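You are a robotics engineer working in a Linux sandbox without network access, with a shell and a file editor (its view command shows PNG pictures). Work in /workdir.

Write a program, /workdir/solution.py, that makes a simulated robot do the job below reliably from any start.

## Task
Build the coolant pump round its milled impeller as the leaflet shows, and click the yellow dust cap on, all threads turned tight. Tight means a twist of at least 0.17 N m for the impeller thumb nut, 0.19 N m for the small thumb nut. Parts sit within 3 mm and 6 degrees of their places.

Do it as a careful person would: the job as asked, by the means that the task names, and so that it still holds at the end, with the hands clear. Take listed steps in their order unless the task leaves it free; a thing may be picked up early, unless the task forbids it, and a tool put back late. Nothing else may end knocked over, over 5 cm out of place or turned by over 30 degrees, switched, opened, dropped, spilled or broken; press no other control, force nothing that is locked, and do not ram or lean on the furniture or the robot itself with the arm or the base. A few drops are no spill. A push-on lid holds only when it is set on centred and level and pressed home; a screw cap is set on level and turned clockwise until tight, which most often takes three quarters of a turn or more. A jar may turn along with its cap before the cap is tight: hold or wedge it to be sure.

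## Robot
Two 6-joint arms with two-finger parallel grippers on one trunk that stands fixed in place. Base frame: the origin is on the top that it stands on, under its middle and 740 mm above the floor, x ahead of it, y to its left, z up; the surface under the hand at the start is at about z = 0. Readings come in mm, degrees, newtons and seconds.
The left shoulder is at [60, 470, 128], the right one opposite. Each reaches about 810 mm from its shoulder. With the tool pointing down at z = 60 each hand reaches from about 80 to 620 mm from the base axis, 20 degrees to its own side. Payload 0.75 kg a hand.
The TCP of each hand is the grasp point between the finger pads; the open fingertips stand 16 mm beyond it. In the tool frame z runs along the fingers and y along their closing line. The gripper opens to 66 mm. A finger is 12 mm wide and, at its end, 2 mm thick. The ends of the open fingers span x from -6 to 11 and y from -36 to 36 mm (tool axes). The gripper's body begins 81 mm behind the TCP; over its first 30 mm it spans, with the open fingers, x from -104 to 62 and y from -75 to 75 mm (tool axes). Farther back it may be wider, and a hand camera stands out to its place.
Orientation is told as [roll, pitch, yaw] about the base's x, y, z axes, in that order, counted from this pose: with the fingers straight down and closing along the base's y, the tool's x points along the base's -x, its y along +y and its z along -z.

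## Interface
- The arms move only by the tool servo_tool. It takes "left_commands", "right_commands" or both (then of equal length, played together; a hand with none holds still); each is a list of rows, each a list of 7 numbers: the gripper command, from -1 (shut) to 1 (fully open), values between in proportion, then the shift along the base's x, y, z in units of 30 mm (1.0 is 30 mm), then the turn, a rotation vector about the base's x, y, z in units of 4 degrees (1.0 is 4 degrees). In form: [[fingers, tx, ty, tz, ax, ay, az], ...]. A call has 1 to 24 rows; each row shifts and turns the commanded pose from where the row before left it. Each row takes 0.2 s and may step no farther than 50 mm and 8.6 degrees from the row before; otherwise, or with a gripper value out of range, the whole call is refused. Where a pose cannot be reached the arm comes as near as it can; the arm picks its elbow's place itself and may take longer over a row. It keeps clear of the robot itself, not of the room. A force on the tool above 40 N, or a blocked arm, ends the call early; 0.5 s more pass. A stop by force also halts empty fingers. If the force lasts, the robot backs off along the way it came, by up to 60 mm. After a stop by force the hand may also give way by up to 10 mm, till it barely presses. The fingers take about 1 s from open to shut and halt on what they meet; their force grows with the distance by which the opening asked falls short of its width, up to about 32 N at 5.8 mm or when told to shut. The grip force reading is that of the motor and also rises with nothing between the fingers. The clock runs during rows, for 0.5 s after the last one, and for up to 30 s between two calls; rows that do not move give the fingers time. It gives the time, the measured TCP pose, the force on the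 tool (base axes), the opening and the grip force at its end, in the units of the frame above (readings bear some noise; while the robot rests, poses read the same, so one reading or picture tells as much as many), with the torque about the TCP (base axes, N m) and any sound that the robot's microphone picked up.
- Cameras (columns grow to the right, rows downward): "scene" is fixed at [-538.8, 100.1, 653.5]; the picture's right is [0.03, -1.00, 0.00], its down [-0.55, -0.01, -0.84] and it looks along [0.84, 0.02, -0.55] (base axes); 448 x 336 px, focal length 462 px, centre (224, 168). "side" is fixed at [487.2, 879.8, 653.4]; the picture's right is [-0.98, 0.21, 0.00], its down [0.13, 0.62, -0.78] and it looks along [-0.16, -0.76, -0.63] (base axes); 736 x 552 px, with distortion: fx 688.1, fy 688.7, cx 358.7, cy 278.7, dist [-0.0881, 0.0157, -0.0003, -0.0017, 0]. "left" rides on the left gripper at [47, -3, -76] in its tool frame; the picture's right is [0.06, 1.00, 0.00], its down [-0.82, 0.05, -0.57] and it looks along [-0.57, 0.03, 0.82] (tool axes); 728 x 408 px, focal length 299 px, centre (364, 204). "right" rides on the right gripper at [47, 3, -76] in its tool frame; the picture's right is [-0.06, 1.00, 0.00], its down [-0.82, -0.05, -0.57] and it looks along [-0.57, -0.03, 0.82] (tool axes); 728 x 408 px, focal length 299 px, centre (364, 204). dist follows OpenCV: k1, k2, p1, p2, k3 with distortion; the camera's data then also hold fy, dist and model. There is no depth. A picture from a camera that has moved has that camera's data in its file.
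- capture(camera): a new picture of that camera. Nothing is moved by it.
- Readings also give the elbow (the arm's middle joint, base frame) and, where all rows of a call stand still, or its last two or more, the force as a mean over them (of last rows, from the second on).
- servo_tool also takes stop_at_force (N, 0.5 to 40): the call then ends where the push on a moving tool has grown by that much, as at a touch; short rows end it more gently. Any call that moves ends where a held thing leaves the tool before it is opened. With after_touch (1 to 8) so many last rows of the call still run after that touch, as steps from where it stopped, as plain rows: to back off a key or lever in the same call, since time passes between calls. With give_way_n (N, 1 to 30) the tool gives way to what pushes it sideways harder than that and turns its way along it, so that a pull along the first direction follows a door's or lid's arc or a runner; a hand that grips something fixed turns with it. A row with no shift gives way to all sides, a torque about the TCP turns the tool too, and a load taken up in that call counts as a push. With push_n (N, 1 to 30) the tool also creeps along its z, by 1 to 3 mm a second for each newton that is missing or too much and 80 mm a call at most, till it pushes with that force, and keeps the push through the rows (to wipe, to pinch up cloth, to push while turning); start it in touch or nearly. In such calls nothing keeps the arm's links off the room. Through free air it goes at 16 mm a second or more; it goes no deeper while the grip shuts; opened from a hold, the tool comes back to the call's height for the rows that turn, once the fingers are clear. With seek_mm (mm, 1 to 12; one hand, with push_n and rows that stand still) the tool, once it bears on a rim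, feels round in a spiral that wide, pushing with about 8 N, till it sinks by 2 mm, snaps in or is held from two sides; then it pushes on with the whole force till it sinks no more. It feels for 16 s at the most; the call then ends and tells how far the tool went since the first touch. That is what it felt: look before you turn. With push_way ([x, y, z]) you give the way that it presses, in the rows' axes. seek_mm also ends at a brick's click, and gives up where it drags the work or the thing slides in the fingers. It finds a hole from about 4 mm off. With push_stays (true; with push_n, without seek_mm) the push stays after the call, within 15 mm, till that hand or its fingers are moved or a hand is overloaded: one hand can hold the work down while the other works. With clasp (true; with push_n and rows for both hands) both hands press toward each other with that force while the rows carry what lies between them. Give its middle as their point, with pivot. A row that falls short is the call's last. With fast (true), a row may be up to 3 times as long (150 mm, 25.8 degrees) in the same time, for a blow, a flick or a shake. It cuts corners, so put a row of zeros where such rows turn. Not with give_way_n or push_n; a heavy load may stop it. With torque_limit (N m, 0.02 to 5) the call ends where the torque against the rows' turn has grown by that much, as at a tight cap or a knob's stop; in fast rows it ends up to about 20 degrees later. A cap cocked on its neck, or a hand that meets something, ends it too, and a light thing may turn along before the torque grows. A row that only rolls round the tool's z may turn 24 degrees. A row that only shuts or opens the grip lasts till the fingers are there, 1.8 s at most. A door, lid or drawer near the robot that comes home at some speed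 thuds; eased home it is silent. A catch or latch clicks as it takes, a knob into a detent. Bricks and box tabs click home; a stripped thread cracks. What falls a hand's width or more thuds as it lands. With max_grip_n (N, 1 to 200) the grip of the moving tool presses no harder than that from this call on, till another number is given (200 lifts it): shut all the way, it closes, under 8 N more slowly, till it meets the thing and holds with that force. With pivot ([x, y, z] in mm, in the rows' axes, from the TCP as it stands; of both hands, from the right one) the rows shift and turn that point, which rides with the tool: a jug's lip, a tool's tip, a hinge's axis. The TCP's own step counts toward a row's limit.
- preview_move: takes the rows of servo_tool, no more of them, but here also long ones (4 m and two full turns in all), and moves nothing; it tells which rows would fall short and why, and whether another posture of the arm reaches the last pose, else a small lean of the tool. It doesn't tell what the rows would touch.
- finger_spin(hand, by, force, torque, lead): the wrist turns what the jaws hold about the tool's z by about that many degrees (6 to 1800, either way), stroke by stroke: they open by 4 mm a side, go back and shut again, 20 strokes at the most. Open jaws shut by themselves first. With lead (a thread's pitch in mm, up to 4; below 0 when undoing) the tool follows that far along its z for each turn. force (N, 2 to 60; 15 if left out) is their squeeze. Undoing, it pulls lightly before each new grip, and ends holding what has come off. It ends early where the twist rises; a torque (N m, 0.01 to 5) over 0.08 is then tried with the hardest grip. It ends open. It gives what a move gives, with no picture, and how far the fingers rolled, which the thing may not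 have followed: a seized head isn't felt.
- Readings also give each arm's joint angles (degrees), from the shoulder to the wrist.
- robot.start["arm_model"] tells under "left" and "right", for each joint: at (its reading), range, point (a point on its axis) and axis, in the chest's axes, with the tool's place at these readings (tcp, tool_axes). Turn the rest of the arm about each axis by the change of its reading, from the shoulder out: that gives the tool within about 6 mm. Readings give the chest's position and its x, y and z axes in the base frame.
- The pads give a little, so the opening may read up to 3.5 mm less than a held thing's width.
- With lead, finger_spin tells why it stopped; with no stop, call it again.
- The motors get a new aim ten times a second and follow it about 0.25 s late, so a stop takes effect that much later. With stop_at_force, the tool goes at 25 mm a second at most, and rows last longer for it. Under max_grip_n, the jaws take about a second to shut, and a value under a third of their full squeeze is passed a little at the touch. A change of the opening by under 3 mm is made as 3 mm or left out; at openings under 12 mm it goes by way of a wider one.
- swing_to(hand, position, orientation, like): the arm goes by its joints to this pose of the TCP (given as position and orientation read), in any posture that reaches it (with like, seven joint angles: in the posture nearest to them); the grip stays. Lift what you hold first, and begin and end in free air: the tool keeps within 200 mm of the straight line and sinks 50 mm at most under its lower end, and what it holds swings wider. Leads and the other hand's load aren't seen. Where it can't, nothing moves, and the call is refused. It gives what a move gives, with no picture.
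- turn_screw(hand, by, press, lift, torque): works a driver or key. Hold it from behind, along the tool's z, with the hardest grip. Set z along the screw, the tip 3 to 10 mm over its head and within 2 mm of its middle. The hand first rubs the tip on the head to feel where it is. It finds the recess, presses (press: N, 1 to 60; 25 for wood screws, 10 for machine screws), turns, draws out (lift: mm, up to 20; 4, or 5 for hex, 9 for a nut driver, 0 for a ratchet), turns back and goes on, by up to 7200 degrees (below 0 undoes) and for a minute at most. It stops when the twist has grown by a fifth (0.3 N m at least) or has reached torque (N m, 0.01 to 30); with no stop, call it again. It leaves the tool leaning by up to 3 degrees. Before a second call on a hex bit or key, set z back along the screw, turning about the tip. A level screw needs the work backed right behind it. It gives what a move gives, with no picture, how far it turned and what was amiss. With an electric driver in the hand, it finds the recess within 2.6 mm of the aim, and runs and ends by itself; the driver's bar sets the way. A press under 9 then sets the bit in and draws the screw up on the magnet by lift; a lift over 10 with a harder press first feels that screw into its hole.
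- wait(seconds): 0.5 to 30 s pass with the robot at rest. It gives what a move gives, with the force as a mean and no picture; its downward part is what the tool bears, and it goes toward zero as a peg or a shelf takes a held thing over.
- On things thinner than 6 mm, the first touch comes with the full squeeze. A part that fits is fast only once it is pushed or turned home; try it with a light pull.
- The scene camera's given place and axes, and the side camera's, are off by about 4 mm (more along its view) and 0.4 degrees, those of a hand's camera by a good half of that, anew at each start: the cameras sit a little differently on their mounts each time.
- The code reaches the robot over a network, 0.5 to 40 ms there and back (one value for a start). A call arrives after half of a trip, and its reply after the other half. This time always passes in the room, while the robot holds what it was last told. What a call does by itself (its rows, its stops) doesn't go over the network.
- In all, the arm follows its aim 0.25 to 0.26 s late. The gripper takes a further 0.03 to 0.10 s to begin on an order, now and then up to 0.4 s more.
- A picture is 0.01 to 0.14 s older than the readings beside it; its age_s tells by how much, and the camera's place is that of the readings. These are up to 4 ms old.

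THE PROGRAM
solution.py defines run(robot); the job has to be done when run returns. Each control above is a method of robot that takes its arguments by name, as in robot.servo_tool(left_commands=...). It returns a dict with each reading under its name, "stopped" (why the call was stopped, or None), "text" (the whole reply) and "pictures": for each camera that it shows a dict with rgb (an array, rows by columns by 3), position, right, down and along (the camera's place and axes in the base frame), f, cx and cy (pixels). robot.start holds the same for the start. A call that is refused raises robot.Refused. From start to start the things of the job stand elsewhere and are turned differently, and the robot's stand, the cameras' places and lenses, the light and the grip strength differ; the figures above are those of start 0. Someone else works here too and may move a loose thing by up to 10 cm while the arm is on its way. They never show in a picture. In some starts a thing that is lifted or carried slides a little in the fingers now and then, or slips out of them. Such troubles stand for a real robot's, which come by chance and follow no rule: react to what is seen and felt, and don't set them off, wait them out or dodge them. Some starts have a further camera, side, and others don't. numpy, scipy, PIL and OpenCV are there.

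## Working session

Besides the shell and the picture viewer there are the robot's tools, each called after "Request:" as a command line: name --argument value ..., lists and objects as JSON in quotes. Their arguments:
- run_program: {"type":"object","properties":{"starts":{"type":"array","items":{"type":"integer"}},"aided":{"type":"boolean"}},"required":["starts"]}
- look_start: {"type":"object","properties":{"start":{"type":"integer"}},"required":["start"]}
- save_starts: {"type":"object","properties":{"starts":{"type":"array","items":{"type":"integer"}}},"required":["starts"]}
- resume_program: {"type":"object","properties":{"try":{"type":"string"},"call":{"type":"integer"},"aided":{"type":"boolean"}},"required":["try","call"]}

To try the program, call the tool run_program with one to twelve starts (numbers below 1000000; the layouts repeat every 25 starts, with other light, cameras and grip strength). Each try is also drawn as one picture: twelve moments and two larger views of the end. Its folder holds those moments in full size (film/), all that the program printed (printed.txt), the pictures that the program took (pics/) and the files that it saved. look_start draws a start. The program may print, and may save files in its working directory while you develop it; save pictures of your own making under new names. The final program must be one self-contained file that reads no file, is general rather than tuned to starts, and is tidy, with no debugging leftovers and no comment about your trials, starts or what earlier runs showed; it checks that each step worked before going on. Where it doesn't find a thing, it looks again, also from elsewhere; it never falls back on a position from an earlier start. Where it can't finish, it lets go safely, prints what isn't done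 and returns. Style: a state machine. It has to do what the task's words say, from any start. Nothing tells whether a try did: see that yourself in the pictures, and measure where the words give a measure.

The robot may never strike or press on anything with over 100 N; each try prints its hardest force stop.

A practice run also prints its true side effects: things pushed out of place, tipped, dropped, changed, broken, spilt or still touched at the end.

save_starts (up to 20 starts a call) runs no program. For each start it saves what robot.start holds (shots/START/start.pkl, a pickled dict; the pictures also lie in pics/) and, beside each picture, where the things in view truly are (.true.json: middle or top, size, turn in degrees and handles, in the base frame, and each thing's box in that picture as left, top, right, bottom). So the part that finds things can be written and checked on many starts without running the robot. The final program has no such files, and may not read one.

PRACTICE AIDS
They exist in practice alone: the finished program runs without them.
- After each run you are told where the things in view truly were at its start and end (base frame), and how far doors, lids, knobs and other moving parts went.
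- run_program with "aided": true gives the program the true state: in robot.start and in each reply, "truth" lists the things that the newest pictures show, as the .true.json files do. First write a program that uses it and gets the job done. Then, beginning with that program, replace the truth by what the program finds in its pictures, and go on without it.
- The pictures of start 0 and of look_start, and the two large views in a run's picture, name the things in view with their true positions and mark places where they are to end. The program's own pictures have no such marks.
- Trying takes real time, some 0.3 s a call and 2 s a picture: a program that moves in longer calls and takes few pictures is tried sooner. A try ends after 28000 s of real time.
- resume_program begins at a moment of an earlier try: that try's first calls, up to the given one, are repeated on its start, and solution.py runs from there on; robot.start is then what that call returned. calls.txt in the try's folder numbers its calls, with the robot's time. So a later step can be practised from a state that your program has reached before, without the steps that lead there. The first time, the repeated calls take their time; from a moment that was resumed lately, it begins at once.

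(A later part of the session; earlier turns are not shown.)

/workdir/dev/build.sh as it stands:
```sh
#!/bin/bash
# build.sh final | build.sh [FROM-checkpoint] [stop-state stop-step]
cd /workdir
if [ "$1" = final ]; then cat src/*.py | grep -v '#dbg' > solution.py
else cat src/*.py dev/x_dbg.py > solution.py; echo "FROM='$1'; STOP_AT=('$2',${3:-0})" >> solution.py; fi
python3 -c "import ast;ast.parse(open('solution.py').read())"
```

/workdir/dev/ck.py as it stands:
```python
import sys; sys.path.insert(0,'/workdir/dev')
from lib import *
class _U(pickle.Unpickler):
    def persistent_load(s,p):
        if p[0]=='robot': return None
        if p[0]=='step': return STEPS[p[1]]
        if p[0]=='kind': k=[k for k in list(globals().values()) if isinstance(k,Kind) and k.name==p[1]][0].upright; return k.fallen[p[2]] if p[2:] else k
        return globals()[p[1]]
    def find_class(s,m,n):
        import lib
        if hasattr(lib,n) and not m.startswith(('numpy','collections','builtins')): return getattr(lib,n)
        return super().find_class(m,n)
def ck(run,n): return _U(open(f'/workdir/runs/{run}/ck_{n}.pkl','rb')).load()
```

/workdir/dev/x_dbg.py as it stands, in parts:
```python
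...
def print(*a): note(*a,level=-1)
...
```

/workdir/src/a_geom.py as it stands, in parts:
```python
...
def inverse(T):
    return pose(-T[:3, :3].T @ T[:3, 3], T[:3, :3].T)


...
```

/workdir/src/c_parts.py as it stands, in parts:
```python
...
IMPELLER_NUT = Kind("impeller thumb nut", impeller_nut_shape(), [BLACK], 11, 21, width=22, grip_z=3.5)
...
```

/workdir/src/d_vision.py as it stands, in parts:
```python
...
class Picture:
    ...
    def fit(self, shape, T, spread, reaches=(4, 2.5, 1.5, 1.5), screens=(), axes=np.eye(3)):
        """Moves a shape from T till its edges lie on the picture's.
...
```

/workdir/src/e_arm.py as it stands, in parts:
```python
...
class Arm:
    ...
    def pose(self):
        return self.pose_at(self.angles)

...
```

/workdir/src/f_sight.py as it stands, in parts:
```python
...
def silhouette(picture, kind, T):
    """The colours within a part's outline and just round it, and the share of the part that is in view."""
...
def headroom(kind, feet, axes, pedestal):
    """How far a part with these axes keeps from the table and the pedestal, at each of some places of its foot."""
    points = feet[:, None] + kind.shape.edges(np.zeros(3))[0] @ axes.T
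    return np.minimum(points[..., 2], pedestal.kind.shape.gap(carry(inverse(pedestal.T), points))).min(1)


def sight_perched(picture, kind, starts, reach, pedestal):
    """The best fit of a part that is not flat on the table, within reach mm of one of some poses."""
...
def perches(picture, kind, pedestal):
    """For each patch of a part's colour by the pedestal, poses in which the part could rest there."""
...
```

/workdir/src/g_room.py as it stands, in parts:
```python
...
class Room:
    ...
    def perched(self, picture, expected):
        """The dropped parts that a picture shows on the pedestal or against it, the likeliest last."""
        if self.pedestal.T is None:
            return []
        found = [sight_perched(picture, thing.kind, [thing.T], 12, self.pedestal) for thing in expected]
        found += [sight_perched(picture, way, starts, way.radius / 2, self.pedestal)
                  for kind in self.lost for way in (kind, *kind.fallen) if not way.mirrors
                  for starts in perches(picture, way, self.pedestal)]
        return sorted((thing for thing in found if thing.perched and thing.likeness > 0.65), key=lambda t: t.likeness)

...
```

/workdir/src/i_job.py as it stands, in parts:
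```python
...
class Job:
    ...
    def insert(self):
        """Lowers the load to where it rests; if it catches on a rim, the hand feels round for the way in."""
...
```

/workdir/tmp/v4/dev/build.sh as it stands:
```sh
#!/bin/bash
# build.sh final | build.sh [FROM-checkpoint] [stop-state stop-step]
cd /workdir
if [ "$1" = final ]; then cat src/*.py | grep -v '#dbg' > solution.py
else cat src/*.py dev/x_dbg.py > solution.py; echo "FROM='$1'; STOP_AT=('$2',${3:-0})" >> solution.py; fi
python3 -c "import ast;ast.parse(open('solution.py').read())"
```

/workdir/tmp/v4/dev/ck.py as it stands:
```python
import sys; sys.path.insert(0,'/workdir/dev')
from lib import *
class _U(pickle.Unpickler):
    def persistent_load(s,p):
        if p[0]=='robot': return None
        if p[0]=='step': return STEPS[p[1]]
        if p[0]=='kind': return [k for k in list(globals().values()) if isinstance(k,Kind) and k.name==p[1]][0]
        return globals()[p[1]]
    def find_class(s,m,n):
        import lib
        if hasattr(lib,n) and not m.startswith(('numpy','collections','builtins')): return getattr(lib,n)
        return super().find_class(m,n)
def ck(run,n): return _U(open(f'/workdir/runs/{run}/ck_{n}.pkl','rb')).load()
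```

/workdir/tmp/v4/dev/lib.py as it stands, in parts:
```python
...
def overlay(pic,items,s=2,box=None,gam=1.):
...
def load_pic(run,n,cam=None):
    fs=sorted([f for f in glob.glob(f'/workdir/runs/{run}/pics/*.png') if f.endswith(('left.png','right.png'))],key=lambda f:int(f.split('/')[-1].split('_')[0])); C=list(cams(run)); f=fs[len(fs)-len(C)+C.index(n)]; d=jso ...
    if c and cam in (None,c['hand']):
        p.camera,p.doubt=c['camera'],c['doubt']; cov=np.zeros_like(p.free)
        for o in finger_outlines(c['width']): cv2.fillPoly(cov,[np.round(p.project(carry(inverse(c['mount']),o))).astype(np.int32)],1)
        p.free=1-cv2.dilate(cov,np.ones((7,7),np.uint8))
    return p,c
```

```bash
cd /workdir; cat > tmp/t2.py <<'E'
import sys; sys.path.insert(0,'/workdir/dev')
from ck import *
import os,re
ims=[]
for run,n,P in (('053_start46012',364,(226.4,72,34)),('053_start46012',387,(226.9,71.2,36.1)),('053_start46014',341,(223.8,-62.1,37.1)),('053_start46014',349,(220,-62,37.3))):
    cs=sorted(int(re.findall(r'ck_(\d+)',f)[0]) for f in os.listdir('runs/'+run) if f.startswith('ck_'))
    job=ck(run,max(c for c in cs if c<n)); job=job if isinstance(job,Job) else [j for j in job if isinstance(j,Job)][0] if not isinstance(job,dict) else job['job']
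    p,c=load_pic(run,n); ped=job.pedestal
    t=sight_perched(p,IMPELLER_NUT,[pose(P)],12,ped)
    back=inverse(p.camera)
    f=p.fit(IMPELLER_NUT.shape,back@t.T,(1,1,1,.5,.5,.1),screens=[(ped.kind.shape,back@ped.T)])
    print(run,n,t.likeness,t.T[:3,3],f.share,f.count,headroom(t.kind,t.T[None,:3,3],t.T[:3,:3],ped),np.bincount(silhouette(p,t.kind,t.T)[0],minlength=6),[ (round(x.likeness,2),x.T[:3,3]) for x in [sight_perched(p,IMPELLER_NUT,s,5.5,ped) for s in perches(p,IMPELLER_NUT,ped)]])
    ims.append(overlay(p,[(t.kind.shape,back@t.T)],1))
cv2.imwrite('tmp/o.png',np.vstack([np.hstack(ims[:2]),np.hstack(ims[2:])]))
E
python3 tmp/t2.py
```

```text
053_start46012 364 0.5788501881843019 [224.86  74.25  37.42] 0.6151979853520949 37.0 [-1.59] [  5  15 158   0   0   0] [(np.float64(0.58), array([224.83,  74.29,  37.56]))]
053_start46012 387 0.6078175474194369 [224.87  74.89  38.89] 0.6318920435683029 39.0 [-0.13] [  6   7 169   0   0   0] [(np.float64(0.61), array([224.87,  74.88,  38.88])), (np.float64(0.0), array([258.67,  53.03,  37.83]))]
053_start46014 341 0.566353439300509 [223.18 -61.08  37.24] 0.5709170093768529 37.0 [-1.77] [  0   4 175   0   0   0] [(np.float64(0.0), array([291.68, -24.16,  22.66])), (np.float64(0.05), array([56.11, 10.58, -3.22])), (np.float64(0.1), array([ 9.96, 12.65, -3.26]))]
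053_start46014 349 0.6143204541992487 [223.51 -61.14  39.63] 0.641896744348418 35.400000000000006 [0.62] [  0  12 128   0   0   0] [(np.float64(0.0), array([266.01, -46.53,  -2.17])), (np.float64(0.61), array([223.51, -61.15,  39.64]))]
```

View /workdir/tmp/o.png

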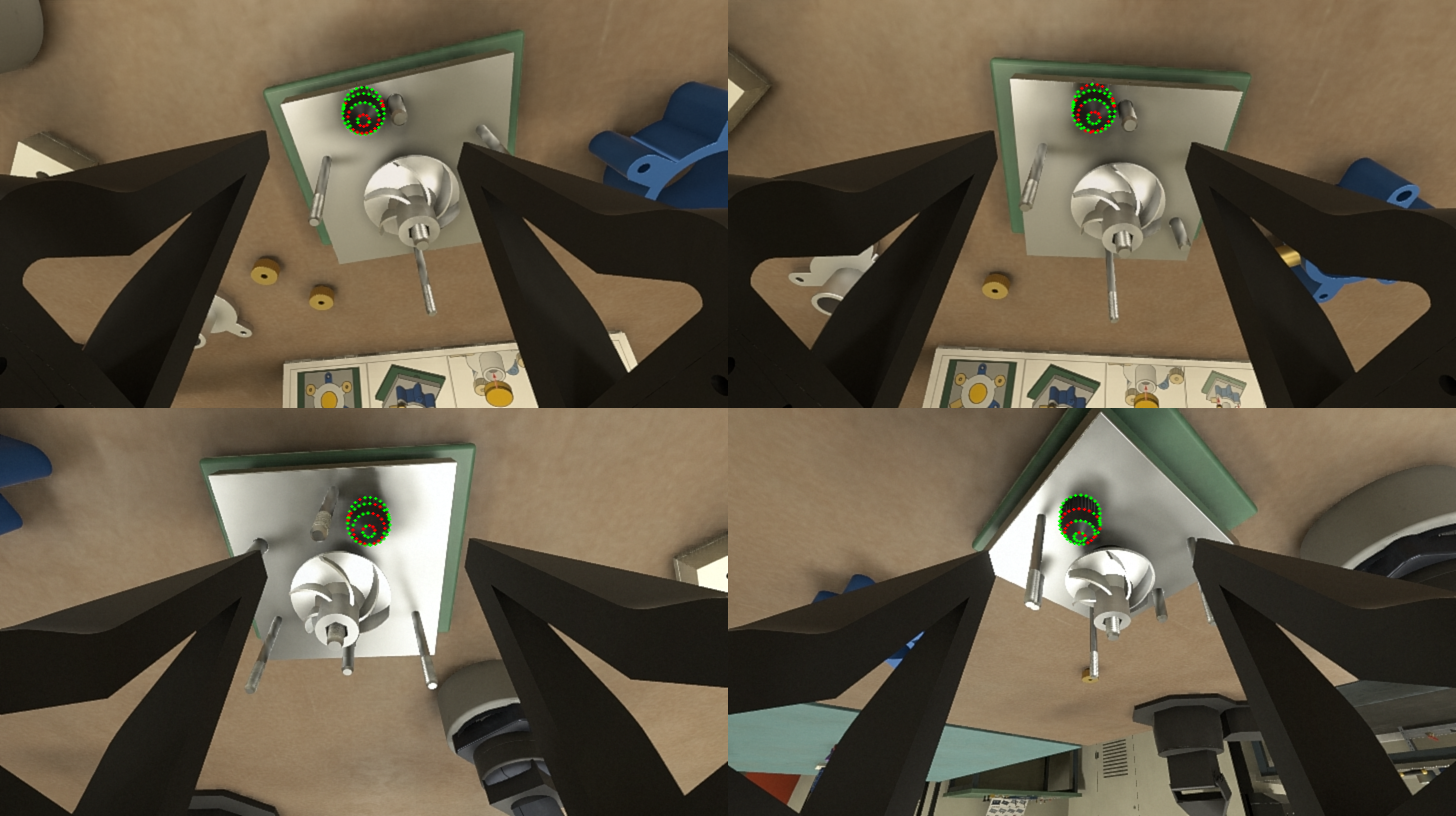

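```bash
cd /workdir; sed -i 's/thing.likeness > 0.65), key=lambda t: t.likeness)/thing.likeness > 0.52), key=lambda t: t.likeness)/' src/g_room.py; for d in runs/051* runs/053*; do echo $d $(ls $d/pics | wc -l) $(ls -l --time-style=+%T -tr $d/pics | sed -n 2p | awk '{print $6}') $(ls -l --time-style=+%T -t $d | sed -n 2p | awk '{print $6}') $(ls -l --time-style=+%T -tr $d | sed -n 2p | awk '{print $6}'); done; nproc; uptime; df -h /workdir | tail -1; du -sh runs
```

```text
runs/051_start43005 268 00:00:00 00:00:58 00:00:00
runs/051_start44001 260 00:00:00 23:57:23 00:00:00
runs/051_start44003 264 00:00:00 23:44:40 00:00:00
runs/051_start44004 270 00:00:00 23:58:58 00:00:00
runs/051_start44006 258 00:00:00 00:01:49 00:00:00
runs/051_start44010 250 00:00:00 23:59:58 00:00:00
runs/051_start44014 296 00:00:00 00:00:38 00:00:00
runs/051_start44015 178 00:00:00 23:38:16 00:00:00
runs/051_start44017 284 00:00:00 00:02:38 00:00:00
runs/051_start44020 278 00:00:00 23:59:43 00:00:00
runs/051_start44022 294 00:00:00 00:00:24 00:00:00
runs/051_start44023 276 00:00:00 00:01:40 00:00:00
runs/053_start46001 312 00:00:00 01:00:04 00:00:00
runs/053_start46006 336 00:00:00 01:07:26 00:00:00
runs/053_start46012 226 00:00:00 00:38:26 00:00:00
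runs/053_start46014 248 00:00:00 00:39:36 00:00:00
runs/053_start46018 352 00:00:00 01:03:17 00:00:00
runs/053_start46020 294 00:00:00 01:00:19 00:00:00
2
 01:08:16 up 18:56,  0 users,  load average: 0.35, 0.19, 0.27
/dev/vda        252G   19G   63G  23% /
17G	runs
```

```bash
cd /workdir; dev/build.sh; tar czf bak/v18.tgz src dev
```

```text
(no output)
```

Request:
run_program --starts '[44015,44003,47000,47002,47005,47007,47008,47009,47011,47013,47016,47019]' --aided true

```text
start 44015: the program ran to its end; ended at 1019 s after 873 calls; force stops 0; side effects: none; picture: runs/054_start44015/film.png
truly, at the start (base frame, mm): shaft seal middle [330.0, 329.0, 5.0], turned 24.0 degrees; bronze spacer middle [35.0, 118.0, 5.0], turned -125.0 degrees; milled impeller middle [205.0, 263.0, 16.0], turned -40.0 degrees; dowel pin middle [264.0, -233.0, 24.0], turned -95.0 degrees; dowel pin middle [260.0, -283.0, 24.0], turned -95.0 degrees; pump casing middle [462.0, 273.0, 20.0], turned -17.0 degrees; inlet cover middle [155.0, -1.0, 19.0], turned -153.0 degrees; impeller thumb nut middle [134.0, 320.0, 11.0], turned -13.0 degrees; dust cap middle [333.0, -61.0, 7.0], turned -78.0 degrees; small thumb nut middle [407.0, -50.0, 8.0], turned 107.0 degrees; small thumb nut middle [115.0, 131.0, 8.0], turned -177.0 degrees; small thumb nut middle [409.0, -317.0, 8.0], turned -90.0 degrees; pump pedestal middle [310.0, 80.0, 51.0], turned -90.0 degrees; dowel holder middle [262.0, -258.0, 10.0], turned -95.0 degrees; leaflet middle [665.0, 138.0, 133.0], turned -88.0 degrees
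truly, at the end (base frame, mm): shaft seal middle [310.0, 80.0, 44.0], turned 7.0 degrees; bronze spacer middle [310.0, 80.0, 53.0], turned -110.0 degrees; milled impeller middle [310.0, 80.0, 73.0], turned -32.0 degrees; dowel pin middle [336.0, 125.0, 46.0], turned 165.0 degrees; dowel pin middle [258.0, 80.0, 46.0], turned -75.0 degrees; pump casing middle [311.0, 77.0, 60.0], turned -90.0 degrees; inlet cover middle [322.0, 79.0, 99.0], turned -90.0 degrees; impeller thumb nut middle [310.0, 80.0, 99.0], turned 3.0 degrees; dust cap middle [310.0, 79.0, 115.0], turned -68.0 degrees; small thumb nut middle [284.0, 126.0, 96.0], turned -169.0 degrees; small thumb nut middle [363.0, 80.0, 96.0], turned -104.0 degrees; small thumb nut middle [284.0, 34.0, 96.0], turned 14.0 degrees; dowel holder middle [261.0, -259.0, 10.0], turned -95.0 degrees; pump pedestal middle [310.0, 80.0, 51.0], turned -90.0 degrees
[372] Tight: impeller thumb nut, 0.30 N m, 6.0 turns
[557] Tight: small thumb nut, 0.31 N m, 6.1 turns
[683] Tight: small thumb nut, 0.31 N m, 6.1 turns
[807] Tight: small thumb nut, 0.28 N m, 6.1 turns
[871] The cap has clicked on.
[873] The pump is built.
calls 873 cpu 92

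start 44003: the program ran to its end; ended at 976 s after 848 calls; force stops 0; side effects: none; picture: runs/054_start44003/film.png
truly, at the start (base frame, mm): shaft seal middle [318.0, 396.0, 5.0], turned -146.0 degrees; bronze spacer middle [399.0, 24.0, 5.0], turned 161.0 degrees; milled impeller middle [530.0, 250.0, 16.0], turned 62.0 degrees; dowel pin middle [158.0, -93.0, 24.0], turned -121.0 degrees; dowel pin middle [133.0, -136.0, 24.0], turned -121.0 degrees; pump casing middle [424.0, 174.0, 20.0], turned -139.0 degrees; inlet cover middle [221.0, -250.0, 19.0], turned 48.0 degrees; impeller thumb nut middle [387.0, 313.0, 11.0], turned 127.0 degrees; dust cap middle [-44.0, -158.0, 7.0], turned 61.0 degrees; small thumb nut middle [23.0, -218.0, 8.0], turned -119.0 degrees; small thumb nut middle [157.0, 93.0, 8.0], turned 14.0 degrees; small thumb nut middle [166.0, -343.0, 8.0], turned -122.0 degrees; pump pedestal middle [276.0, 50.0, 51.0], turned -135.0 degrees; leaflet middle [556.0, -76.0, 133.0], turned -145.0 degrees; dowel holder middle [145.0, -115.0, 10.0], turned -121.0 degrees
truly, at the end (base frame, mm): shaft seal middle [276.0, 49.0, 44.0], turned 168.0 degrees; bronze spacer middle [276.0, 49.0, 53.0], turned 132.0 degrees; milled impeller middle [276.0, 49.0, 73.0], turned 44.0 degrees; dowel pin middle [326.0, 63.0, 46.0], turned -105.0 degrees; dowel pin middle [239.0, 87.0, 46.0], turned -119.0 degrees; pump casing middle [274.0, 48.0, 60.0], turned -135.0 degrees; inlet cover middle [279.0, 61.0, 99.0], turned -15.0 degrees; impeller thumb nut middle [276.0, 50.0, 99.0], turned 128.0 degrees; dust cap middle [275.0, 50.0, 115.0], turned 30.0 degrees; small thumb nut middle [289.0, 101.0, 96.0], turned 8.0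 degrees; small thumb nut middle [313.0, 12.0, 96.0], turned 145.0 degrees; small thumb nut middle [225.0, 36.0, 96.0], turned -20.0 degrees; dowel holder middle [145.0, -119.0, 10.0], turned -120.0 degrees; pump pedestal middle [276.0, 50.0, 51.0], turned -135.0 degrees
[384] Tight: impeller thumb nut, 0.30 N m, 6.0 turns
[571] Tight: small thumb nut, 0.30 N m, 6.1 turns
[695] Tight: small thumb nut, 0.29 N m, 6.0 turns
[796] Tight: small thumb nut, 0.34 N m, 6.0 turns
[846] The cap has clicked on.
[848] The pump is built.
calls 848 cpu 81

start 47000: the program ran to its end; ended at 915 s after 758 calls; force stops 0; side effects: none; picture: runs/054_start47000/film.png
truly, at the start (base frame, mm): shaft seal middle [609.0, 191.0, 5.0], turned 0.0 degrees; bronze spacer middle [145.0, 35.0, 5.0], turned -26.0 degrees; milled impeller middle [306.0, 442.0, 16.0], turned -29.0 degrees; dowel pin middle [172.0, -135.0, 24.0], turned -101.0 degrees; dowel pin middle [162.0, -184.0, 24.0], turned -101.0 degrees; pump casing middle [511.0, 108.0, 20.0], turned -141.0 degrees; inlet cover middle [289.0, -71.0, 19.0], turned -121.0 degrees; impeller thumb nut middle [406.0, 254.0, 11.0], turned -31.0 degrees; dust cap middle [64.0, -91.0, 7.0], turned 64.0 degrees; small thumb nut middle [72.0, 71.0, 8.0], turned 156.0 degrees; small thumb nut middle [150.0, 179.0, 8.0], turned -86.0 degrees; small thumb nut middle [51.0, 225.0, 8.0], turned 68.0 degrees; leaflet middle [548.0, -122.0, 133.0], turned -135.0 degrees; pump pedestal middle [276.0, 120.0, 51.0], turned -135.0 degrees; dowel holder middle [167.0, -160.0, 10.0], turned -101.0 degrees
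truly, at the end (base frame, mm): shaft seal middle [276.0, 120.0, 44.0], turned -40.0 degrees; bronze spacer middle [276.0, 120.0, 53.0], turned -11.0 degrees; milled impeller middle [276.0, 121.0, 73.0], turned -75.0 degrees; dowel pin middle [326.0, 134.0, 46.0], turned -74.0 degrees; dowel pin middle [239.0, 157.0, 46.0], turned -75.0 degrees; pump casing middle [275.0, 118.0, 60.0], turned -134.0 degrees; inlet cover middle [284.0, 111.0, 99.0], turned -135.0 degrees; dust cap middle [275.0, 120.0, 115.0], turned 94.0 degrees; small thumb nut middle [289.0, 172.0, 96.0], turned -99.0 degrees; small thumb nut middle [313.0, 83.0, 96.0], turned -30.0 degrees; small thumb nut middle [225.0, 107.0, 96.0], turned 138.0 degrees; dowel holder middle [166.0, -158.0, 10.0], turned -102.0 degrees; pump pedestal middle [276.0, 120.0, 51.0], turned -135.0 degrees; leaflet middle [548.0, -122.0, 133.0], turned -135.0 degrees
[364] Tight: impeller thumb nut, 0.31 N m, 6.1 turns
[540] Tight: small thumb nut, 0.32 N m, 6.0 turns
[628] Tight: small thumb nut, 0.31 N m, 6.0 turns
[714] Tight: small thumb nut, 0.35 N m, 6.1 turns
[756] The cap has clicked on.
[758] The pump is built.
calls 758 cpu 89

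start 47002: the program ran to its end; ended at 930 s after 839 calls; force stops 0; side effects: none; picture: runs/054_start47002/film.png
truly, at the start (base frame, mm): shaft seal middle [190.0, 165.0, 5.0], turned -83.0 degrees; bronze spacer middle [348.0, 338.0, 5.0], turned -42.0 degrees; milled impeller middle [281.0, 312.0, 16.0], turned -8.0 degrees; dowel pin middle [12.0, -164.0, 24.0], turned -121.0 degrees; dowel pin middle [-14.0, -207.0, 24.0], turned -121.0 degrees; pump casing middle [493.0, 112.0, 20.0], turned 144.0 degrees; inlet cover middle [145.0, -86.0, 19.0], turned -121.0 degrees; impeller thumb nut middle [266.0, 198.0, 11.0], turned -41.0 degrees; dust cap middle [119.0, -267.0, 7.0], turned 115.0 degrees; small thumb nut middle [136.0, 72.0, 8.0], turned -46.0 degrees; small thumb nut middle [71.0, 60.0, 8.0], turned 123.0 degrees; small thumb nut middle [450.0, -59.0, 8.0], turned 111.0 degrees; pump pedestal middle [276.0, 49.0, 51.0], turned -135.0 degrees; leaflet middle [583.0, -119.0, 133.0], turned -134.0 degrees; dowel holder middle [-1.0, -185.0, 10.0], turned -121.0 degrees
truly, at the end (base frame, mm): shaft seal middle [276.0, 50.0, 44.0], turned -82.0 degrees; bronze spacer middle [276.0, 50.0, 53.0], turned -88.0 degrees; milled impeller middle [276.0, 49.0, 73.0], turned -22.0 degrees; dowel pin middle [326.0, 63.0, 46.0], turned -150.0 degrees; dowel pin middle [239.0, 86.0, 46.0], turned -150.0 degrees; pump casing middle [275.0, 47.0, 60.0], turned -135.0 degrees; inlet cover middle [285.0, 40.0, 99.0], turned -135.0 degrees; impeller thumb nut middle [276.0, 49.0, 99.0], turned -4.0 degrees; dust cap middle [277.0, 49.0, 115.0], turned 117.0 degrees; small thumb nut middle [290.0, 101.0, 96.0], turned 43.0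 degrees; small thumb nut middle [313.0, 12.0, 96.0], turned -150.0 degrees; small thumb nut middle [225.0, 36.0, 96.0], turned -115.0 degrees; dowel holder middle [0.0, -186.0, 10.0], turned -121.0 degrees; pump pedestal middle [276.0, 49.0, 51.0], turned -135.0 degrees
[376] Tight: impeller thumb nut, 0.32 N m, 6.0 turns
[583] Tight: small thumb nut, 0.33 N m, 6.0 turns
[683] Tight: small thumb nut, 0.32 N m, 6.1 turns
[773] Tight: small thumb nut, 0.30 N m, 6.0 turns
[837] The cap has clicked on.
[839] The pump is built.
calls 839 cpu 68

start 47005: the program ran to its end; ended at 1047 s after 855 calls; force stops 0; side effects: none; picture: runs/054_start47005/film.png
truly, at the start (base frame, mm): shaft seal middle [155.0, 83.0, 5.0], turned -108.0 degrees; bronze spacer middle [302.0, 204.0, 5.0], turned -140.0 degrees; milled impeller middle [567.0, 344.0, 16.0], turned 26.0 degrees; dowel pin middle [72.0, -86.0, 24.0], turned -150.0 degrees; dowel pin middle [29.0, -111.0, 24.0], turned -150.0 degrees; pump casing middle [447.0, 125.0, 20.0], turned -148.0 degrees; inlet cover middle [218.0, -160.0, 19.0], turned 33.0 degrees; impeller thumb nut middle [512.0, 245.0, 11.0], turned -142.0 degrees; dust cap middle [-101.0, -232.0, 7.0], turned -60.0 degrees; small thumb nut middle [130.0, -231.0, 8.0], turned -75.0 degrees; small thumb nut middle [150.0, 147.0, 8.0], turned -58.0 degrees; small thumb nut middle [155.0, -367.0, 8.0], turned 24.0 degrees; leaflet middle [587.0, -129.0, 133.0], turned -141.0 degrees; dowel holder middle [51.0, -99.0, 10.0], turned -150.0 degrees
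truly, at the end (base frame, mm): milled impeller middle [275.0, 50.0, 73.0], turned -13.0 degrees; dowel pin middle [238.0, 87.0, 46.0], turned -120.0 degrees; pump casing middle [274.0, 49.0, 60.0], turned -135.0 degrees; inlet cover middle [284.0, 43.0, 99.0], turned -135.0 degrees; impeller thumb nut middle [275.0, 50.0, 99.0], turned -124.0 degrees; dust cap middle [275.0, 51.0, 115.0], turned -105.0 degrees; small thumb nut middle [313.0, 13.0, 96.0], turned -20.0 degrees; small thumb nut middle [289.0, 102.0, 96.0], turned -2.0 degrees; small thumb nut middle [224.0, 37.0, 96.0], turned 113.0 degrees; pump pedestal middle [275.0, 50.0, 51.0], turned -135.0 degrees; dowel holder middle [51.0, -98.0, 10.0], turned -149.0 degrees
[348] Tight: impeller thumb nut, 0.30 N m, 6.0 turns
[568] Tight: small thumb nut, 0.33 N m, 6.1 turns
[660] Tight: small thumb nut, 0.32 N m, 6.0 turns
[792] Tight: small thumb nut, 0.27 N m, 6.0 turns
[853] The cap has clicked on.
[855] The pump is built.
calls 855 cpu 134

start 47007: the program ran to its end; ended at 1012 s after 869 calls; force stops 0; side effects: none; picture: runs/054_start47007/film.png
truly, at the start (base frame, mm): shaft seal middle [387.0, 272.0, 5.0], turned -11.0 degrees; bronze spacer middle [109.0, 99.0, 5.0], turned -153.0 degrees; milled impeller middle [546.0, 375.0, 16.0], turned -17.0 degrees; dowel pin middle [91.0, -169.0, 24.0], turned -143.0 degrees; dowel pin middle [51.0, -199.0, 24.0], turned -143.0 degrees; pump casing middle [501.0, 86.0, 20.0], turned -114.0 degrees; inlet cover middle [272.0, -156.0, 19.0], turned -140.0 degrees; impeller thumb nut middle [403.0, 178.0, 11.0], turned 13.0 degrees; dust cap middle [-33.0, -104.0, 7.0], turned 17.0 degrees; small thumb nut middle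 [328.0, -62.0, 8.0], turned -47.0 degrees; small thumb nut middle [87.0, -268.0, 8.0], turned -126.0 degrees; small thumb nut middle [-54.0, -204.0, 8.0], turned 158.0 degrees; pump pedestal middle [276.0, 50.0, 51.0], turned -135.0 degrees; leaflet middle [565.0, -203.0, 133.0], turned -136.0 degrees; dowel holder middle [71.0, -184.0, 10.0], turned -143.0 degrees
truly, at the end (base frame, mm): milled impeller middle [276.0, 50.0, 73.0], turned -78.0 degrees; dowel pin middle [326.0, 63.0, 46.0], turned -150.0 degrees; dowel pin middle [239.0, 86.0, 46.0], turned -167.0 degrees; pump casing middle [275.0, 48.0, 60.0], turned -136.0 degrees; inlet cover middle [263.0, 47.0, 99.0], turned 105.0 degrees; impeller thumb nut middle [276.0, 50.0, 99.0], turned 42.0 degrees; dust cap middle [275.0, 50.0, 115.0], turned -59.0 degrees; small thumb nut middle [289.0, 101.0, 96.0], turned 9.0 degrees; small thumb nut middle [224.0, 36.0, 96.0], turned -23.0 degrees; small thumb nut middle [313.0, 12.0, 96.0], turned 170.0 degrees; dowel holder middle [70.0, -186.0, 10.0], turned -143.0 degrees; pump pedestal middle [276.0, 50.0, 51.0], turned -135.0 degrees; leaflet middle [565.0, -203.0, 133.0], turned -136.0 degrees
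[345] Tight: impeller thumb nut, 0.36 N m, 6.1 turns
[364] Trouble: the casing has slipped out of the fingers
[585] Tight: small thumb nut, 0.30 N m, 6.1 turns
[705] Tight: small thumb nut, 0.30 N m, 6.0 turns
[799] Tight: small thumb nut, 0.32 N m, 6.0 turns
[867] The cap has clicked on.
[869] The pump is built.
calls 869 cpu 103

start 47008: the program ran to its end; ended at 848 s after 742 calls; force stops 0; side effects: none; picture: runs/054_start47008/film.png
truly, at the start (base frame, mm): shaft seal middle [355.0, 224.0, 5.0], turned 111.0 degrees; bronze spacer middle [509.0, 402.0, 5.0], turned 137.0 degrees; milled impeller middle [175.0, 279.0, 16.0], turned -170.0 degrees; dowel pin middle [123.0, -166.0, 24.0], turned -162.0 degrees; dowel pin middle [76.0, -181.0, 24.0], turned -162.0 degrees; pump casing middle [502.0, 153.0, 20.0], turned 9.0 degrees; inlet cover middle [223.0, -95.0, 19.0], turned 121.0 degrees; impeller thumb nut middle [418.0, 295.0, 11.0], turned -97.0 degrees; dust cap middle [0.0, -104.0, 7.0], turned 126.0 degrees; small thumb nut middle [41.0, 101.0, 8.0], turned -83.0 degrees; small thumb nut middle [139.0, 209.0, 8.0], turned 10.0 degrees; small thumb nut middle [345.0, 21.0, 8.0], turned -82.0 degrees; pump pedestal middle [276.0, 120.0, 51.0], turned -135.0 degrees; leaflet middle [589.0, -112.0, 133.0], turned -132.0 degrees; dowel holder middle [99.0, -174.0, 10.0], turned -162.0 degrees
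truly, at the end (base frame, mm): shaft seal middle [275.0, 121.0, 44.0], turned 65.0 degrees; milled impeller middle [275.0, 121.0, 73.0], turned -137.0 degrees; dowel pin middle [239.0, 158.0, 46.0], turned -136.0 degrees; dowel pin middle [325.0, 133.0, 46.0], turned -121.0 degrees; pump casing middle [274.0, 119.0, 60.0], turned -136.0 degrees; inlet cover middle [263.0, 117.0, 99.0], turned 105.0 degrees; impeller thumb nut middle [275.0, 121.0, 99.0], turned -82.0 degrees; dust cap middle [275.0, 120.0, 115.0], turned -175.0 degrees; small thumb nut middle [312.0, 83.0, 96.0], turned -28.0 degrees; small thumb nut middle [289.0, 172.0, 96.0], turned 138.0 degrees; small thumb nut middle [224.0, 107.0, 96.0], turned -74.0 degrees; dowel holder middle [100.0, -173.0, 10.0], turned -163.0 degrees; pump pedestal middle [275.0, 121.0, 51.0], turned -136.0 degrees
[344] Tight: impeller thumb nut, 0.30 N m, 6.0 turns
[518] Tight: small thumb nut, 0.29 N m, 6.0 turns
[606] Tight: small thumb nut, 0.32 N m, 6.0 turns
[695] Tight: small thumb nut, 0.35 N m, 6.1 turns
[740] The cap has clicked on.
[742] The pump is built.
calls 742 cpu 59

start 47009: the program ran to its end; ended at 1145 s after 919 calls; force stops 0; side effects: none; picture: runs/054_start47009/film.png
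truly, at the start (base frame, mm): shaft seal middle [502.0, 465.0, 5.0], turned 77.0 degrees; bronze spacer middle [264.0, 401.0, 5.0], turned -66.0 degrees; milled impeller middle [365.0, 480.0, 16.0], turned -174.0 degrees; dowel pin middle [198.0, -75.0, 24.0], turned -126.0 degrees; dowel pin middle [169.0, -115.0, 24.0], turned -126.0 degrees; pump casing middle [415.0, 213.0, 20.0], turned 47.0 degrees; inlet cover middle [154.0, -261.0, 19.0], turned 146.0 degrees; impeller thumb nut middle [592.0, 230.0, 11.0], turned -113.0 degrees; dust cap middle [120.0, 82.0, 7.0], turned -142.0 degrees; small thumb nut middle [225.0, 242.0, 8.0], turned 62.0 degrees; small thumb nut middle [166.0, -10.0, 8.0], turned 27.0 degrees; small thumb nut middle [-131.0, -21.0, 8.0], turned -32.0 degrees; leaflet middle [471.0, -145.0, 133.0], turned -136.0 degrees; pump pedestal middle [276.0, 120.0, 51.0], turned -135.0 degrees; dowel holder middle [184.0, -95.0, 10.0], turned -126.0 degrees
truly, at the end (base frame, mm): shaft seal middle [275.0, 120.0, 44.0], turned 16.0 degrees; bronze spacer middle [275.0, 120.0, 53.0], turned -111.0 degrees; milled impeller middle [276.0, 120.0, 73.0], turned 163.0 degrees; dowel pin middle [239.0, 157.0, 46.0], turned -121.0 degrees; dowel pin middle [326.0, 133.0, 46.0], turned -106.0 degrees; pump casing middle [274.0, 118.0, 60.0], turned -136.0 degrees; inlet cover middle [285.0, 111.0, 99.0], turned -135.0 degrees; impeller thumb nut middle [276.0, 120.0, 99.0], turned -83.0 degrees; dust cap middle [276.0, 119.0, 115.0], turned -112.0 degrees; small thumb nut middle [225.0, 106.0, 96.0], turned 137.0 degrees; small thumb nut middle [289.0, 171.0, 96.0], turned 87.0 degrees; small thumb nut middle [313.0, 83.0, 96.0], turned -139.0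 degrees; pump pedestal middle [276.0, 120.0, 51.0], turned -135.0 degrees; dowel holder middle [184.0, -94.0, 10.0], turned -126.0 degrees; leaflet middle [471.0, -145.0, 133.0], turned -136.0 degrees
[364] Trouble: the hand has strayed from the impeller thumb nut
[451] Tight: impeller thumb nut, 0.25 N m, 6.7 turns
[702] Tight: small thumb nut, 0.30 N m, 6.0 turns
[790] Tight: small thumb nut, 0.32 N m, 6.0 turns
[875] Tight: small thumb nut, 0.30 N m, 6.1 turns
[917] The cap has clicked on.
[919] The pump is built.
calls 919 cpu 124

start 47011: the program ran to its end; ended at 973 s after 806 calls; force stops 0; side effects: none; picture: runs/054_start47011/film.png
truly, at the start (base frame, mm): shaft seal middle [394.0, 376.0, 5.0], turned 46.0 degrees; bronze spacer middle [315.0, 475.0, 5.0], turned 33.0 degrees; milled impeller middle [600.0, 254.0, 16.0], turned 127.0 degrees; dowel pin middle [152.0, -12.0, 24.0], turned -133.0 degrees; dowel pin middle [118.0, -49.0, 24.0], turned -133.0 degrees; pump casing middle [478.0, 160.0, 20.0], turned -128.0 degrees; inlet cover middle [383.0, -36.0, 19.0], turned 130.0 degrees; impeller thumb nut middle [458.0, 379.0, 11.0], turned 150.0 degrees; dust cap middle [106.0, 86.0, 7.0], turned 72.0 degrees; small thumb nut middle [202.0, 24.0, 8.0], turned 155.0 degrees; small thumb nut middle [4.0, -109.0, 8.0], turned -107.0 degrees; small thumb nut middle [191.0, -248.0, 8.0], turned 122.0 degrees; pump pedestal middle [276.0, 120.0, 51.0], turned -135.0 degrees
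truly, at the end (base frame, mm): shaft seal middle [276.0, 120.0, 44.0], turned 1.0 degrees; bronze spacer middle [276.0, 120.0, 53.0], turned -28.0 degrees; milled impeller middle [276.0, 120.0, 73.0], turned 103.0 degrees; dowel pin middle [326.0, 133.0, 46.0], turned -103.0 degrees; dowel pin middle [239.0, 157.0, 46.0], turned -105.0 degrees; pump casing middle [275.0, 117.0, 60.0], turned -135.0 degrees; inlet cover middle [264.0, 116.0, 99.0], turned 105.0 degrees; impeller thumb nut middle [276.0, 120.0, 99.0], turned 153.0 degrees; dust cap middle [276.0, 119.0, 115.0], turned 104.0 degrees; small thumb nut middle [313.0, 83.0, 96.0], turned -151.0 degrees; small thumb nut middle [290.0, 171.0, 96.0], turned -47.0 degrees; small thumb nut middle [225.0, 106.0, 96.0], turned -173.0 degrees; pump pedestal middle [276.0, 120.0, 51.0], turned -135.0 degrees; dowel holder middle [134.0, -29.0, 10.0], turned -133.0 degrees
[335] Tight: impeller thumb nut, 0.29 N m, 6.0 turns
[511] Tight: small thumb nut, 0.29 N m, 6.1 turns
[634] Tight: small thumb nut, 0.32 N m, 6.0 turns
[758] Tight: small thumb nut, 0.30 N m, 6.1 turns
[804] The cap has clicked on.
[806] The pump is built.
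calls 806 cpu 97

start 47013: the program ran to its end; ended at 995 s after 834 calls; force stops 0; side effects: none; picture: runs/054_start47013/film.png
truly, at the start (base frame, mm): shaft seal middle [493.0, 287.0, 5.0], turned -128.0 degrees; bronze spacer middle [389.0, 345.0, 5.0], turned -116.0 degrees; milled impeller middle [321.0, 223.0, 16.0], turned 173.0 degrees; dowel pin middle [30.0, -149.0, 24.0], turned -151.0 degrees; dowel pin middle [-14.0, -173.0, 24.0], turned -151.0 degrees; pump casing middle [457.0, 127.0, 20.0], turned 50.0 degrees; inlet cover middle [232.0, -125.0, 19.0], turned -134.0 degrees; impeller thumb nut middle [596.0, 247.0, 11.0], turned 56.0 degrees; dust cap middle [59.0, -233.0, 7.0], turned 107.0 degrees; small thumb nut middle [184.0, -267.0, 8.0], turned -55.0 degrees; small thumb nut middle [355.0, -55.0, 8.0], turned -173.0 degrees; small thumb nut middle [101.0, 9.0, 8.0], turned -46.0 degrees; leaflet middle [551.0, -170.0, 133.0], turned -143.0 degrees; pump pedestal middle [276.0, 49.0, 51.0], turned -135.0 degrees; dowel holder middle [8.0, -161.0, 10.0], turned -151.0 degrees
truly, at the end (base frame, mm): shaft seal middle [275.0, 49.0, 44.0], turned -172.0 degrees; milled impeller middle [276.0, 49.0, 73.0], turned 164.0 degrees; dowel pin middle [326.0, 63.0, 46.0], turned -166.0 degrees; dowel pin middle [239.0, 86.0, 46.0], turned 165.0 degrees; pump casing middle [274.0, 47.0, 60.0], turned -135.0 degrees; inlet cover middle [285.0, 40.0, 99.0], turned -135.0 degrees; impeller thumb nut middle [276.0, 49.0, 99.0], turned 58.0 degrees; dust cap middle [276.0, 49.0, 115.0], turned 92.0 degrees; small thumb nut middle [225.0, 35.0, 96.0], turned 67.0 degrees; small thumb nut middle [289.0, 100.0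, 96.0], turned -28.0 degrees; small thumb nut middle [313.0, 12.0, 96.0], turned 28.0 degrees; dowel holder middle [10.0, -163.0, 10.0], turned -151.0 degrees; pump pedestal middle [276.0, 49.0, 51.0], turned -135.0 degrees; leaflet middle [551.0, -170.0, 133.0], turned -143.0 degrees
[384] Tight: impeller thumb nut, 0.32 N m, 6.0 turns
[565] Tight: small thumb nut, 0.32 N m, 6.1 turns
[692] Tight: small thumb nut, 0.28 N m, 6.0 turns
[788] Tight: small thumb nut, 0.29 N m, 6.0 turns
[832] The cap has clicked on.
[834] The pump is built.
calls 834 cpu 87

start 47016: the program ran to its end; ended at 981 s after 830 calls; force stops 0; side effects: none; picture: runs/054_start47016/film.png
truly, at the start (base frame, mm): shaft seal middle [194.0, 32.0, 5.0], turned -166.0 degrees; bronze spacer middle [185.0, 268.0, 5.0], turned 89.0 degrees; milled impeller middle [82.0, 170.0, 16.0], turned 0.0 degrees; dowel pin middle [219.0, -254.0, 24.0], turned -59.0 degrees; dowel pin middle [245.0, -296.0, 24.0], turned -59.0 degrees; pump casing middle [427.0, 337.0, 20.0], turned 101.0 degrees; inlet cover middle [247.0, -102.0, 19.0], turned 75.0 degrees; impeller thumb nut middle [514.0, 439.0, 11.0], turned -42.0 degrees; dust cap middle [381.0, -266.0, 7.0], turned 5.0 degrees; small thumb nut middle [125.0, 52.0, 8.0], turned 178.0 degrees; small thumb nut middle [483.0, 166.0, 8.0], turned 108.0 degrees; small thumb nut middle [411.0, -66.0, 8.0], turned 89.0 degrees; pump pedestal middle [310.0, 80.0, 51.0], turned -90.0 degrees; dowel holder middle [232.0, -275.0, 10.0], turned -59.0 degrees; leaflet middle [691.0, 93.0, 133.0], turned -90.0 degrees
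truly, at the end (base frame, mm): shaft seal middle [310.0, 80.0, 45.0], turned 179.0 degrees; milled impeller middle [310.0, 80.0, 73.0], turned 28.0 degrees; dowel pin middle [336.0, 125.0, 46.0], turned -151.0 degrees; dowel pin middle [258.0, 80.0, 46.0], turned -44.0 degrees; pump casing middle [311.0, 78.0, 60.0], turned -91.0 degrees; inlet cover middle [304.0, 69.0, 99.0], turned 149.0 degrees; impeller thumb nut middle [310.0, 80.0, 99.0], turned -53.0 degrees; dust cap middle [310.0, 80.0, 115.0], turned 36.0 degrees; small thumb nut middle [363.0, 80.0, 96.0], turned -107.0 degrees; small thumb nut middle [283.0, 126.0, 96.0], turned 78.0 degrees; small thumb nut middle [283.0, 34.0, 96.0], turned 178.0 degrees; dowel holder middle [233.0, -275.0, 10.0], turned -59.0 degrees; pump pedestal middle [310.0, 80.0, 51.0], turned -90.0 degrees
[370] Tight: impeller thumb nut, 0.27 N m, 6.0 turns
[566] Tight: small thumb nut, 0.29 N m, 6.1 turns
[653] Tight: small thumb nut, 0.29 N m, 6.0 turns
[774] Tight: small thumb nut, 0.31 N m, 6.0 turns
[828] The cap has clicked on.
[830] The pump is built.
calls 830 cpu 98

start 47019: the program ran to its end; ended at 1010 s after 868 calls; force stops 0; side effects: none; picture: runs/054_start47019/film.png
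truly, at the start (base frame, mm): shaft seal middle [301.0, -84.0, 5.0], turned 119.0 degrees; bronze spacer middle [113.0, 102.0, 5.0], turned 10.0 degrees; milled impeller middle [382.0, 285.0, 16.0], turned -46.0 degrees; dowel pin middle [23.0, -163.0, 24.0], turned -114.0 degrees; dowel pin middle [3.0, -208.0, 24.0], turned -114.0 degrees; pump casing middle [459.0, 153.0, 20.0], turned -157.0 degrees; inlet cover middle [154.0, -79.0, 19.0], turned 137.0 degrees; impeller thumb nut middle [590.0, 217.0, 11.0], turned 62.0 degrees; dust cap middle [241.0, -196.0, 7.0], turned -142.0 degrees; small thumb nut middle [141.0, 239.0, 8.0], turned -159.0 degrees; small thumb nut middle [278.0, 197.0, 8.0], turned -112.0 degrees; small thumb nut middle [59.0, -101.0, 8.0], turned -129.0 degrees; pump pedestal middle [276.0, 50.0, 51.0], turned -135.0 degrees; leaflet middle [570.0, -103.0, 133.0], turned -138.0 degrees; dowel holder middle [13.0, -186.0, 10.0], turned -114.0 degrees
truly, at the end (base frame, mm): shaft seal middle [276.0, 49.0, 45.0], turned 105.0 degrees; bronze spacer middle [276.0, 50.0, 53.0], turned 13.0 degrees; milled impeller middle [276.0, 49.0, 73.0], turned -76.0 degrees; dowel pin middle [326.0, 63.0, 46.0], turned -135.0 degrees; dowel pin middle [239.0, 87.0, 46.0], turned -150.0 degrees; pump casing middle [274.0, 48.0, 60.0], turned -135.0 degrees; inlet cover middle [263.0, 46.0, 99.0], turned 105.0 degrees; impeller thumb nut middle [276.0, 50.0, 99.0], turned 92.0 degrees; dust cap middle [275.0, 49.0, 115.0], turned -126.0 degrees; small thumb nut middle [289.0, 101.0, 96.0], turned -42.0 degrees; small thumb nut middle [225.0, 36.0, 96.0], turned -82.0 degrees; small thumb nut middle [313.0, 12.0, 96.0], turned 3.0 degrees; dowel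 holder middle [12.0, -186.0, 10.0], turned -115.0 degrees; pump pedestal middle [276.0, 50.0, 51.0], turned -135.0 degrees
[253] Trouble: the impeller has slipped out of the fingers
[419] Tight: impeller thumb nut, 0.29 N m, 6.0 turns
[638] Tight: small thumb nut, 0.32 N m, 6.0 turns
[725] Tight: small thumb nut, 0.31 N m, 6.0 turns
[813] Tight: small thumb nut, 0.28 N m, 6.0 turns
[866] The cap has clicked on.
[868] The pump is built.
calls 868 cpu 90
```

```bash
cd /workdir; awk -F'[][]' '$2>=325 && $2<=452' runs/054_start47009/log.txt | grep -a -v "^[23]" | grep -a -v "sees" | cut -c1-190 | head -110
```

```text
1 [327]   load share 0.67 [-0.   0.   0.1 -0.   0.2 -0. ] w 20.90
1 [327]   pedestal True share 0.83 n 91 [ 0.2 -0.3  0.1 -0.1  0.3  0.1]
1 [332]   pedestal True share 0.80 n 79 [-0.3 -0.1  0.  -0.1  0.4 -0. ]
1 [334]   load share 0.69 [-0.1  0.1  0.1  0.   0.1 -0. ] w 20.90
1 [336]   off 2 [-0.4  0.5  0.1] [-0.3  0.  -0.5]
0 [336] == insert impeller thumb nut t=0
1 [338]   lower 3 [-0.2 -0.5  0.1] [4.8, -2.7, 13.3]
0 [338] == screw impeller thumb nut t=355
1 [340]   stroke 209 tip [-0.2 -1.5  8.7] j6 149 w 20.3 Tq 0.04 [3.7, 2.9, 0.5] [ 1.5  0.3  0.7 -7.   1.2 10.7]
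1 [344]   recentre [2.4 1.5 2.3] [2.7 1.4 0.9]
1 [345]   recentre [2.7 1.4 0.9] [2.7 1.5 0.7]
1 [348]   stroke 509 tip [-0.4 -2.6  8.8] j6 149 w 20.3 Tq 0.07 [2.3, 7.9, -0.4] [-2.3  0.2  0.  -7.3  2.   8.2]
1 [352]   recentre [ 1.8  3.5 -0.1] [3.1 3.  0. ]
1 [353]   recentre [3.1 3.  0. ] [3.2 2.8 0.2]
1 [354]   recentre [3.2 2.8 0.2] [3.8 1.2 0.5]
1 [357]   stroke 808 tip [-0.1 -1.1  7.9] j6 149 w 20.9 Tq -0.03 [3.2, 4.2, -4.6] [-1.2 -0.4  0.4 -9.7  2.   9. ]
1 [361]   recentre [ 3.4  2.4 -0.4] [4.1 2.5 0.1]
1 [362]   recentre [4.1 2.5 0.1] [4.1 2.4 0.2]
1 [363]   recentre [4.1 2.4 0.2] [ 3.8  2.8 -1.4]
1 [364]   recentre [ 3.8  2.8 -1.4] [ 3.1  3.7 -0.1]
-1 [364] Trouble: the hand has strayed from the impeller thumb nut
0 [364] == recover impeller thumb nut t=394
0 [366] == carry_on impeller thumb nut t=396
0 [366] == check impeller thumb nut t=396
1 [367]   pedestal True share 0.75 n 137 [ 0.2  0.3  0.1 -0.3 -0.2 -0.1]
0 [367]  CHECK impeller thumb nut share 0.74 n 52 [ 0.7 -0.   3.6 -0.   0.7  0. ] seat 0.27 others 0.74
1 [370]   pedestal True share 0.75 n 148 [ 0.2 -0.8  0.2 -0.3  0.   0.1]
0 [370]  CHECK impeller thumb nut share 0.63 n 49 [ 1.  -1.5  2.4  0.3  0.1 -0. ] seat 0.63 others 0.63
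0 [370]    truth impeller thumb nut [  0.   0. 104.] [94.0, 115.0] tilt 0 ped [276.0, 120.0] -135.00
0 [370] == retake impeller thumb nut t=0
1 [373]   pedestal True share 0.79 n 97 [-0.5 -0.1 -0.1 -0.1  0.2  0. ]
1 [381]   load share 0.58 [-0.2  0.5  0.3  0.2 -0.   0. ] w 20.90
0 [381] == insert impeller thumb nut t=0
0 [381] == screw impeller thumb nut t=0
1 [383]   stroke 1018 tip [ 0.4 -0.3  4.2] j6 149 w 20.9 Tq 0.04 [4.7, 0.0, 2.4] [ 1.6  0.5  0.4 -3.3  0.9  7.5]
1 [387]   recentre [2.2 1.8 3.1] [ 1.7  2.5 -0.8]
1 [388]   recentre [ 1.7  2.5 -0.8] [ 1.8  2.4 -0.8]
1 [391]   stroke 1317 tip [-1.  -4.8  7.4] j6 149 w 20.0 Tq 0.04 [6.3, 0.4, -6.2] [-2.5 -0.2 -0.2 -9.2  4.2  9.6]
1 [395]   recentre [-0.7  5.4 -3. ] [ 3.9  3.7 -0.2]
1 [396]   recentre [ 3.9  3.7 -0.2] [2.8 1.6 0.9]
1 [399]   stroke 1616 tip [-0.1 -2.2  5.3] j6 150 w 20.3 Tq 0.11 [5.2, 2.5, -6.7] [-1.9 -0.3  0.4 -8.2  1.9  6.5]
1 [403]   recentre [ 2.4  3.6 -0.7] [3.3 2.7 0.2]
1 [404]   recentre [3.3 2.7 0.2] [ 4.1  2.1 -0.6]
1 [405]   recentre [ 4.1  2.1 -0.6] [3.  3.3 0.2]
1 [408]   stroke 1915 tip [-1.2 -4.8  4. ] j6 149 w 19.8 Tq 0.02 [5.6, 4.0, -9.3] [ -3.2  -0.3   0.3 -11.4   3.7   9.2]
1 [412]   recentre [-1.1  4.9 -0.7] [ 3.2  3.8 -0. ]
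1 [413]   recentre [ 3.2  3.8 -0. ] [ 3.6  2.7 -0.6]
1 [414]   recentre [ 3.6  2.7 -0.6] [ 2.9  2.2 -0.7]
1 [417]   stroke 1955 tip [-1.4  0.9  4.6] j6 -109 w 20.3 Tq 0.04 [1.4, 3.3, -0.6] [ 1.  -0.2  0.2 -6.8  0.5  9. ]
1 [418]   stroke 2055 tip [1.8 1.7 4.3] j6 -9 w 20.3 Tq 0.15 [2.4, 6.7, -3.8] [-1.2 -0.1 -0.2 -6.4 -1.5  8.4]
1 [419]   tighten j6 -5.7 Tq 0.136
1 [420]   tighten j6 -3.5 Tq 0.134
1 [421]   tighten j6 -1.1 Tq 0.110
1 [422]   tighten j6 1.5 Tq 0.104
1 [423]   tighten j6 3.9 Tq 0.135
1 [424]   tighten j6 6.5 Tq 0.141
1 [425]   tighten j6 9.1 Tq 0.102
1 [426]   tighten j6 11.4 Tq 0.113
1 [427]   tighten j6 14.0 Tq 0.141
1 [428]   tighten j6 16.8 Tq 0.077
1 [429]   tighten j6 19.4 Tq 0.062
1 [430]   stroke 2155 tip [ 0.6 -2.5  3.8] j6 119 w 20.3 Tq -0.00 [6.3, 0.8, -1.4] [-2.5 -0.3  0.2 -9.4  1.7  8.3]
1 [431]   stroke 2186 tip [-0.6 -2.3  3.9] j6 150 w 20.3 Tq 0.01 [0.0, 10.1, -10.6] [-1.6 -0.4  0.5 -8.9  1.6  8.3]
1 [435]   recentre [ 1.7  3.8 -0.8] [ 2.7  2.9 -1.2]
1 [436]   recentre [ 2.7  2.9 -1.2] [ 3.3  1.9 -1.3]
1 [437]   recentre [ 3.3  1.9 -1.3] [ 3.7  2.  -0.9]
1 [440]   stroke 2285 tip [-0.1  3.   5.4] j6 -50 w 20.3 Tq 0.02 [0.2, 5.7, 7.7] [ 0.   0.4 -0.2 -5.5 -2.3  7. ]
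1 [441]   stroke 2386 tip [ 3.1 -0.6  5.1] j6 50 w 20.3 Tq 0.06 [2.6, 7.8, -0.2] [-4.5  0.3 -0.1 -8.3 -2.   6.8]
1 [442]   stroke 2410 tip [ 2.3 -1.2  4.8] j6 74 w 20.5 Tq -0.01 [-0.9, 2.8, -0.3] [-1.2  1.3  1.3  1.4 -0.6 -1. ]
1 [444]   tighten j6 75.9 Tq 0.187
1 [445]   tighten j6 79.2 Tq 0.099
1 [446]   tighten j6 81.7 Tq 0.136
1 [447]   tighten j6 84.1 Tq 0.116
1 [448]   tighten j6 86.3 Tq 0.157
1 [449]   tighten j6 88.6 Tq 0.196
1 [450]   tighten j6 91.2 Tq 0.253
1 [451]   tighten j6 93.4 Tq 0.253
-1 [451] Tight: impeller thumb nut, 0.25 N m, 6.7 turns
0 [451] == release impeller thumb nut t=528
```

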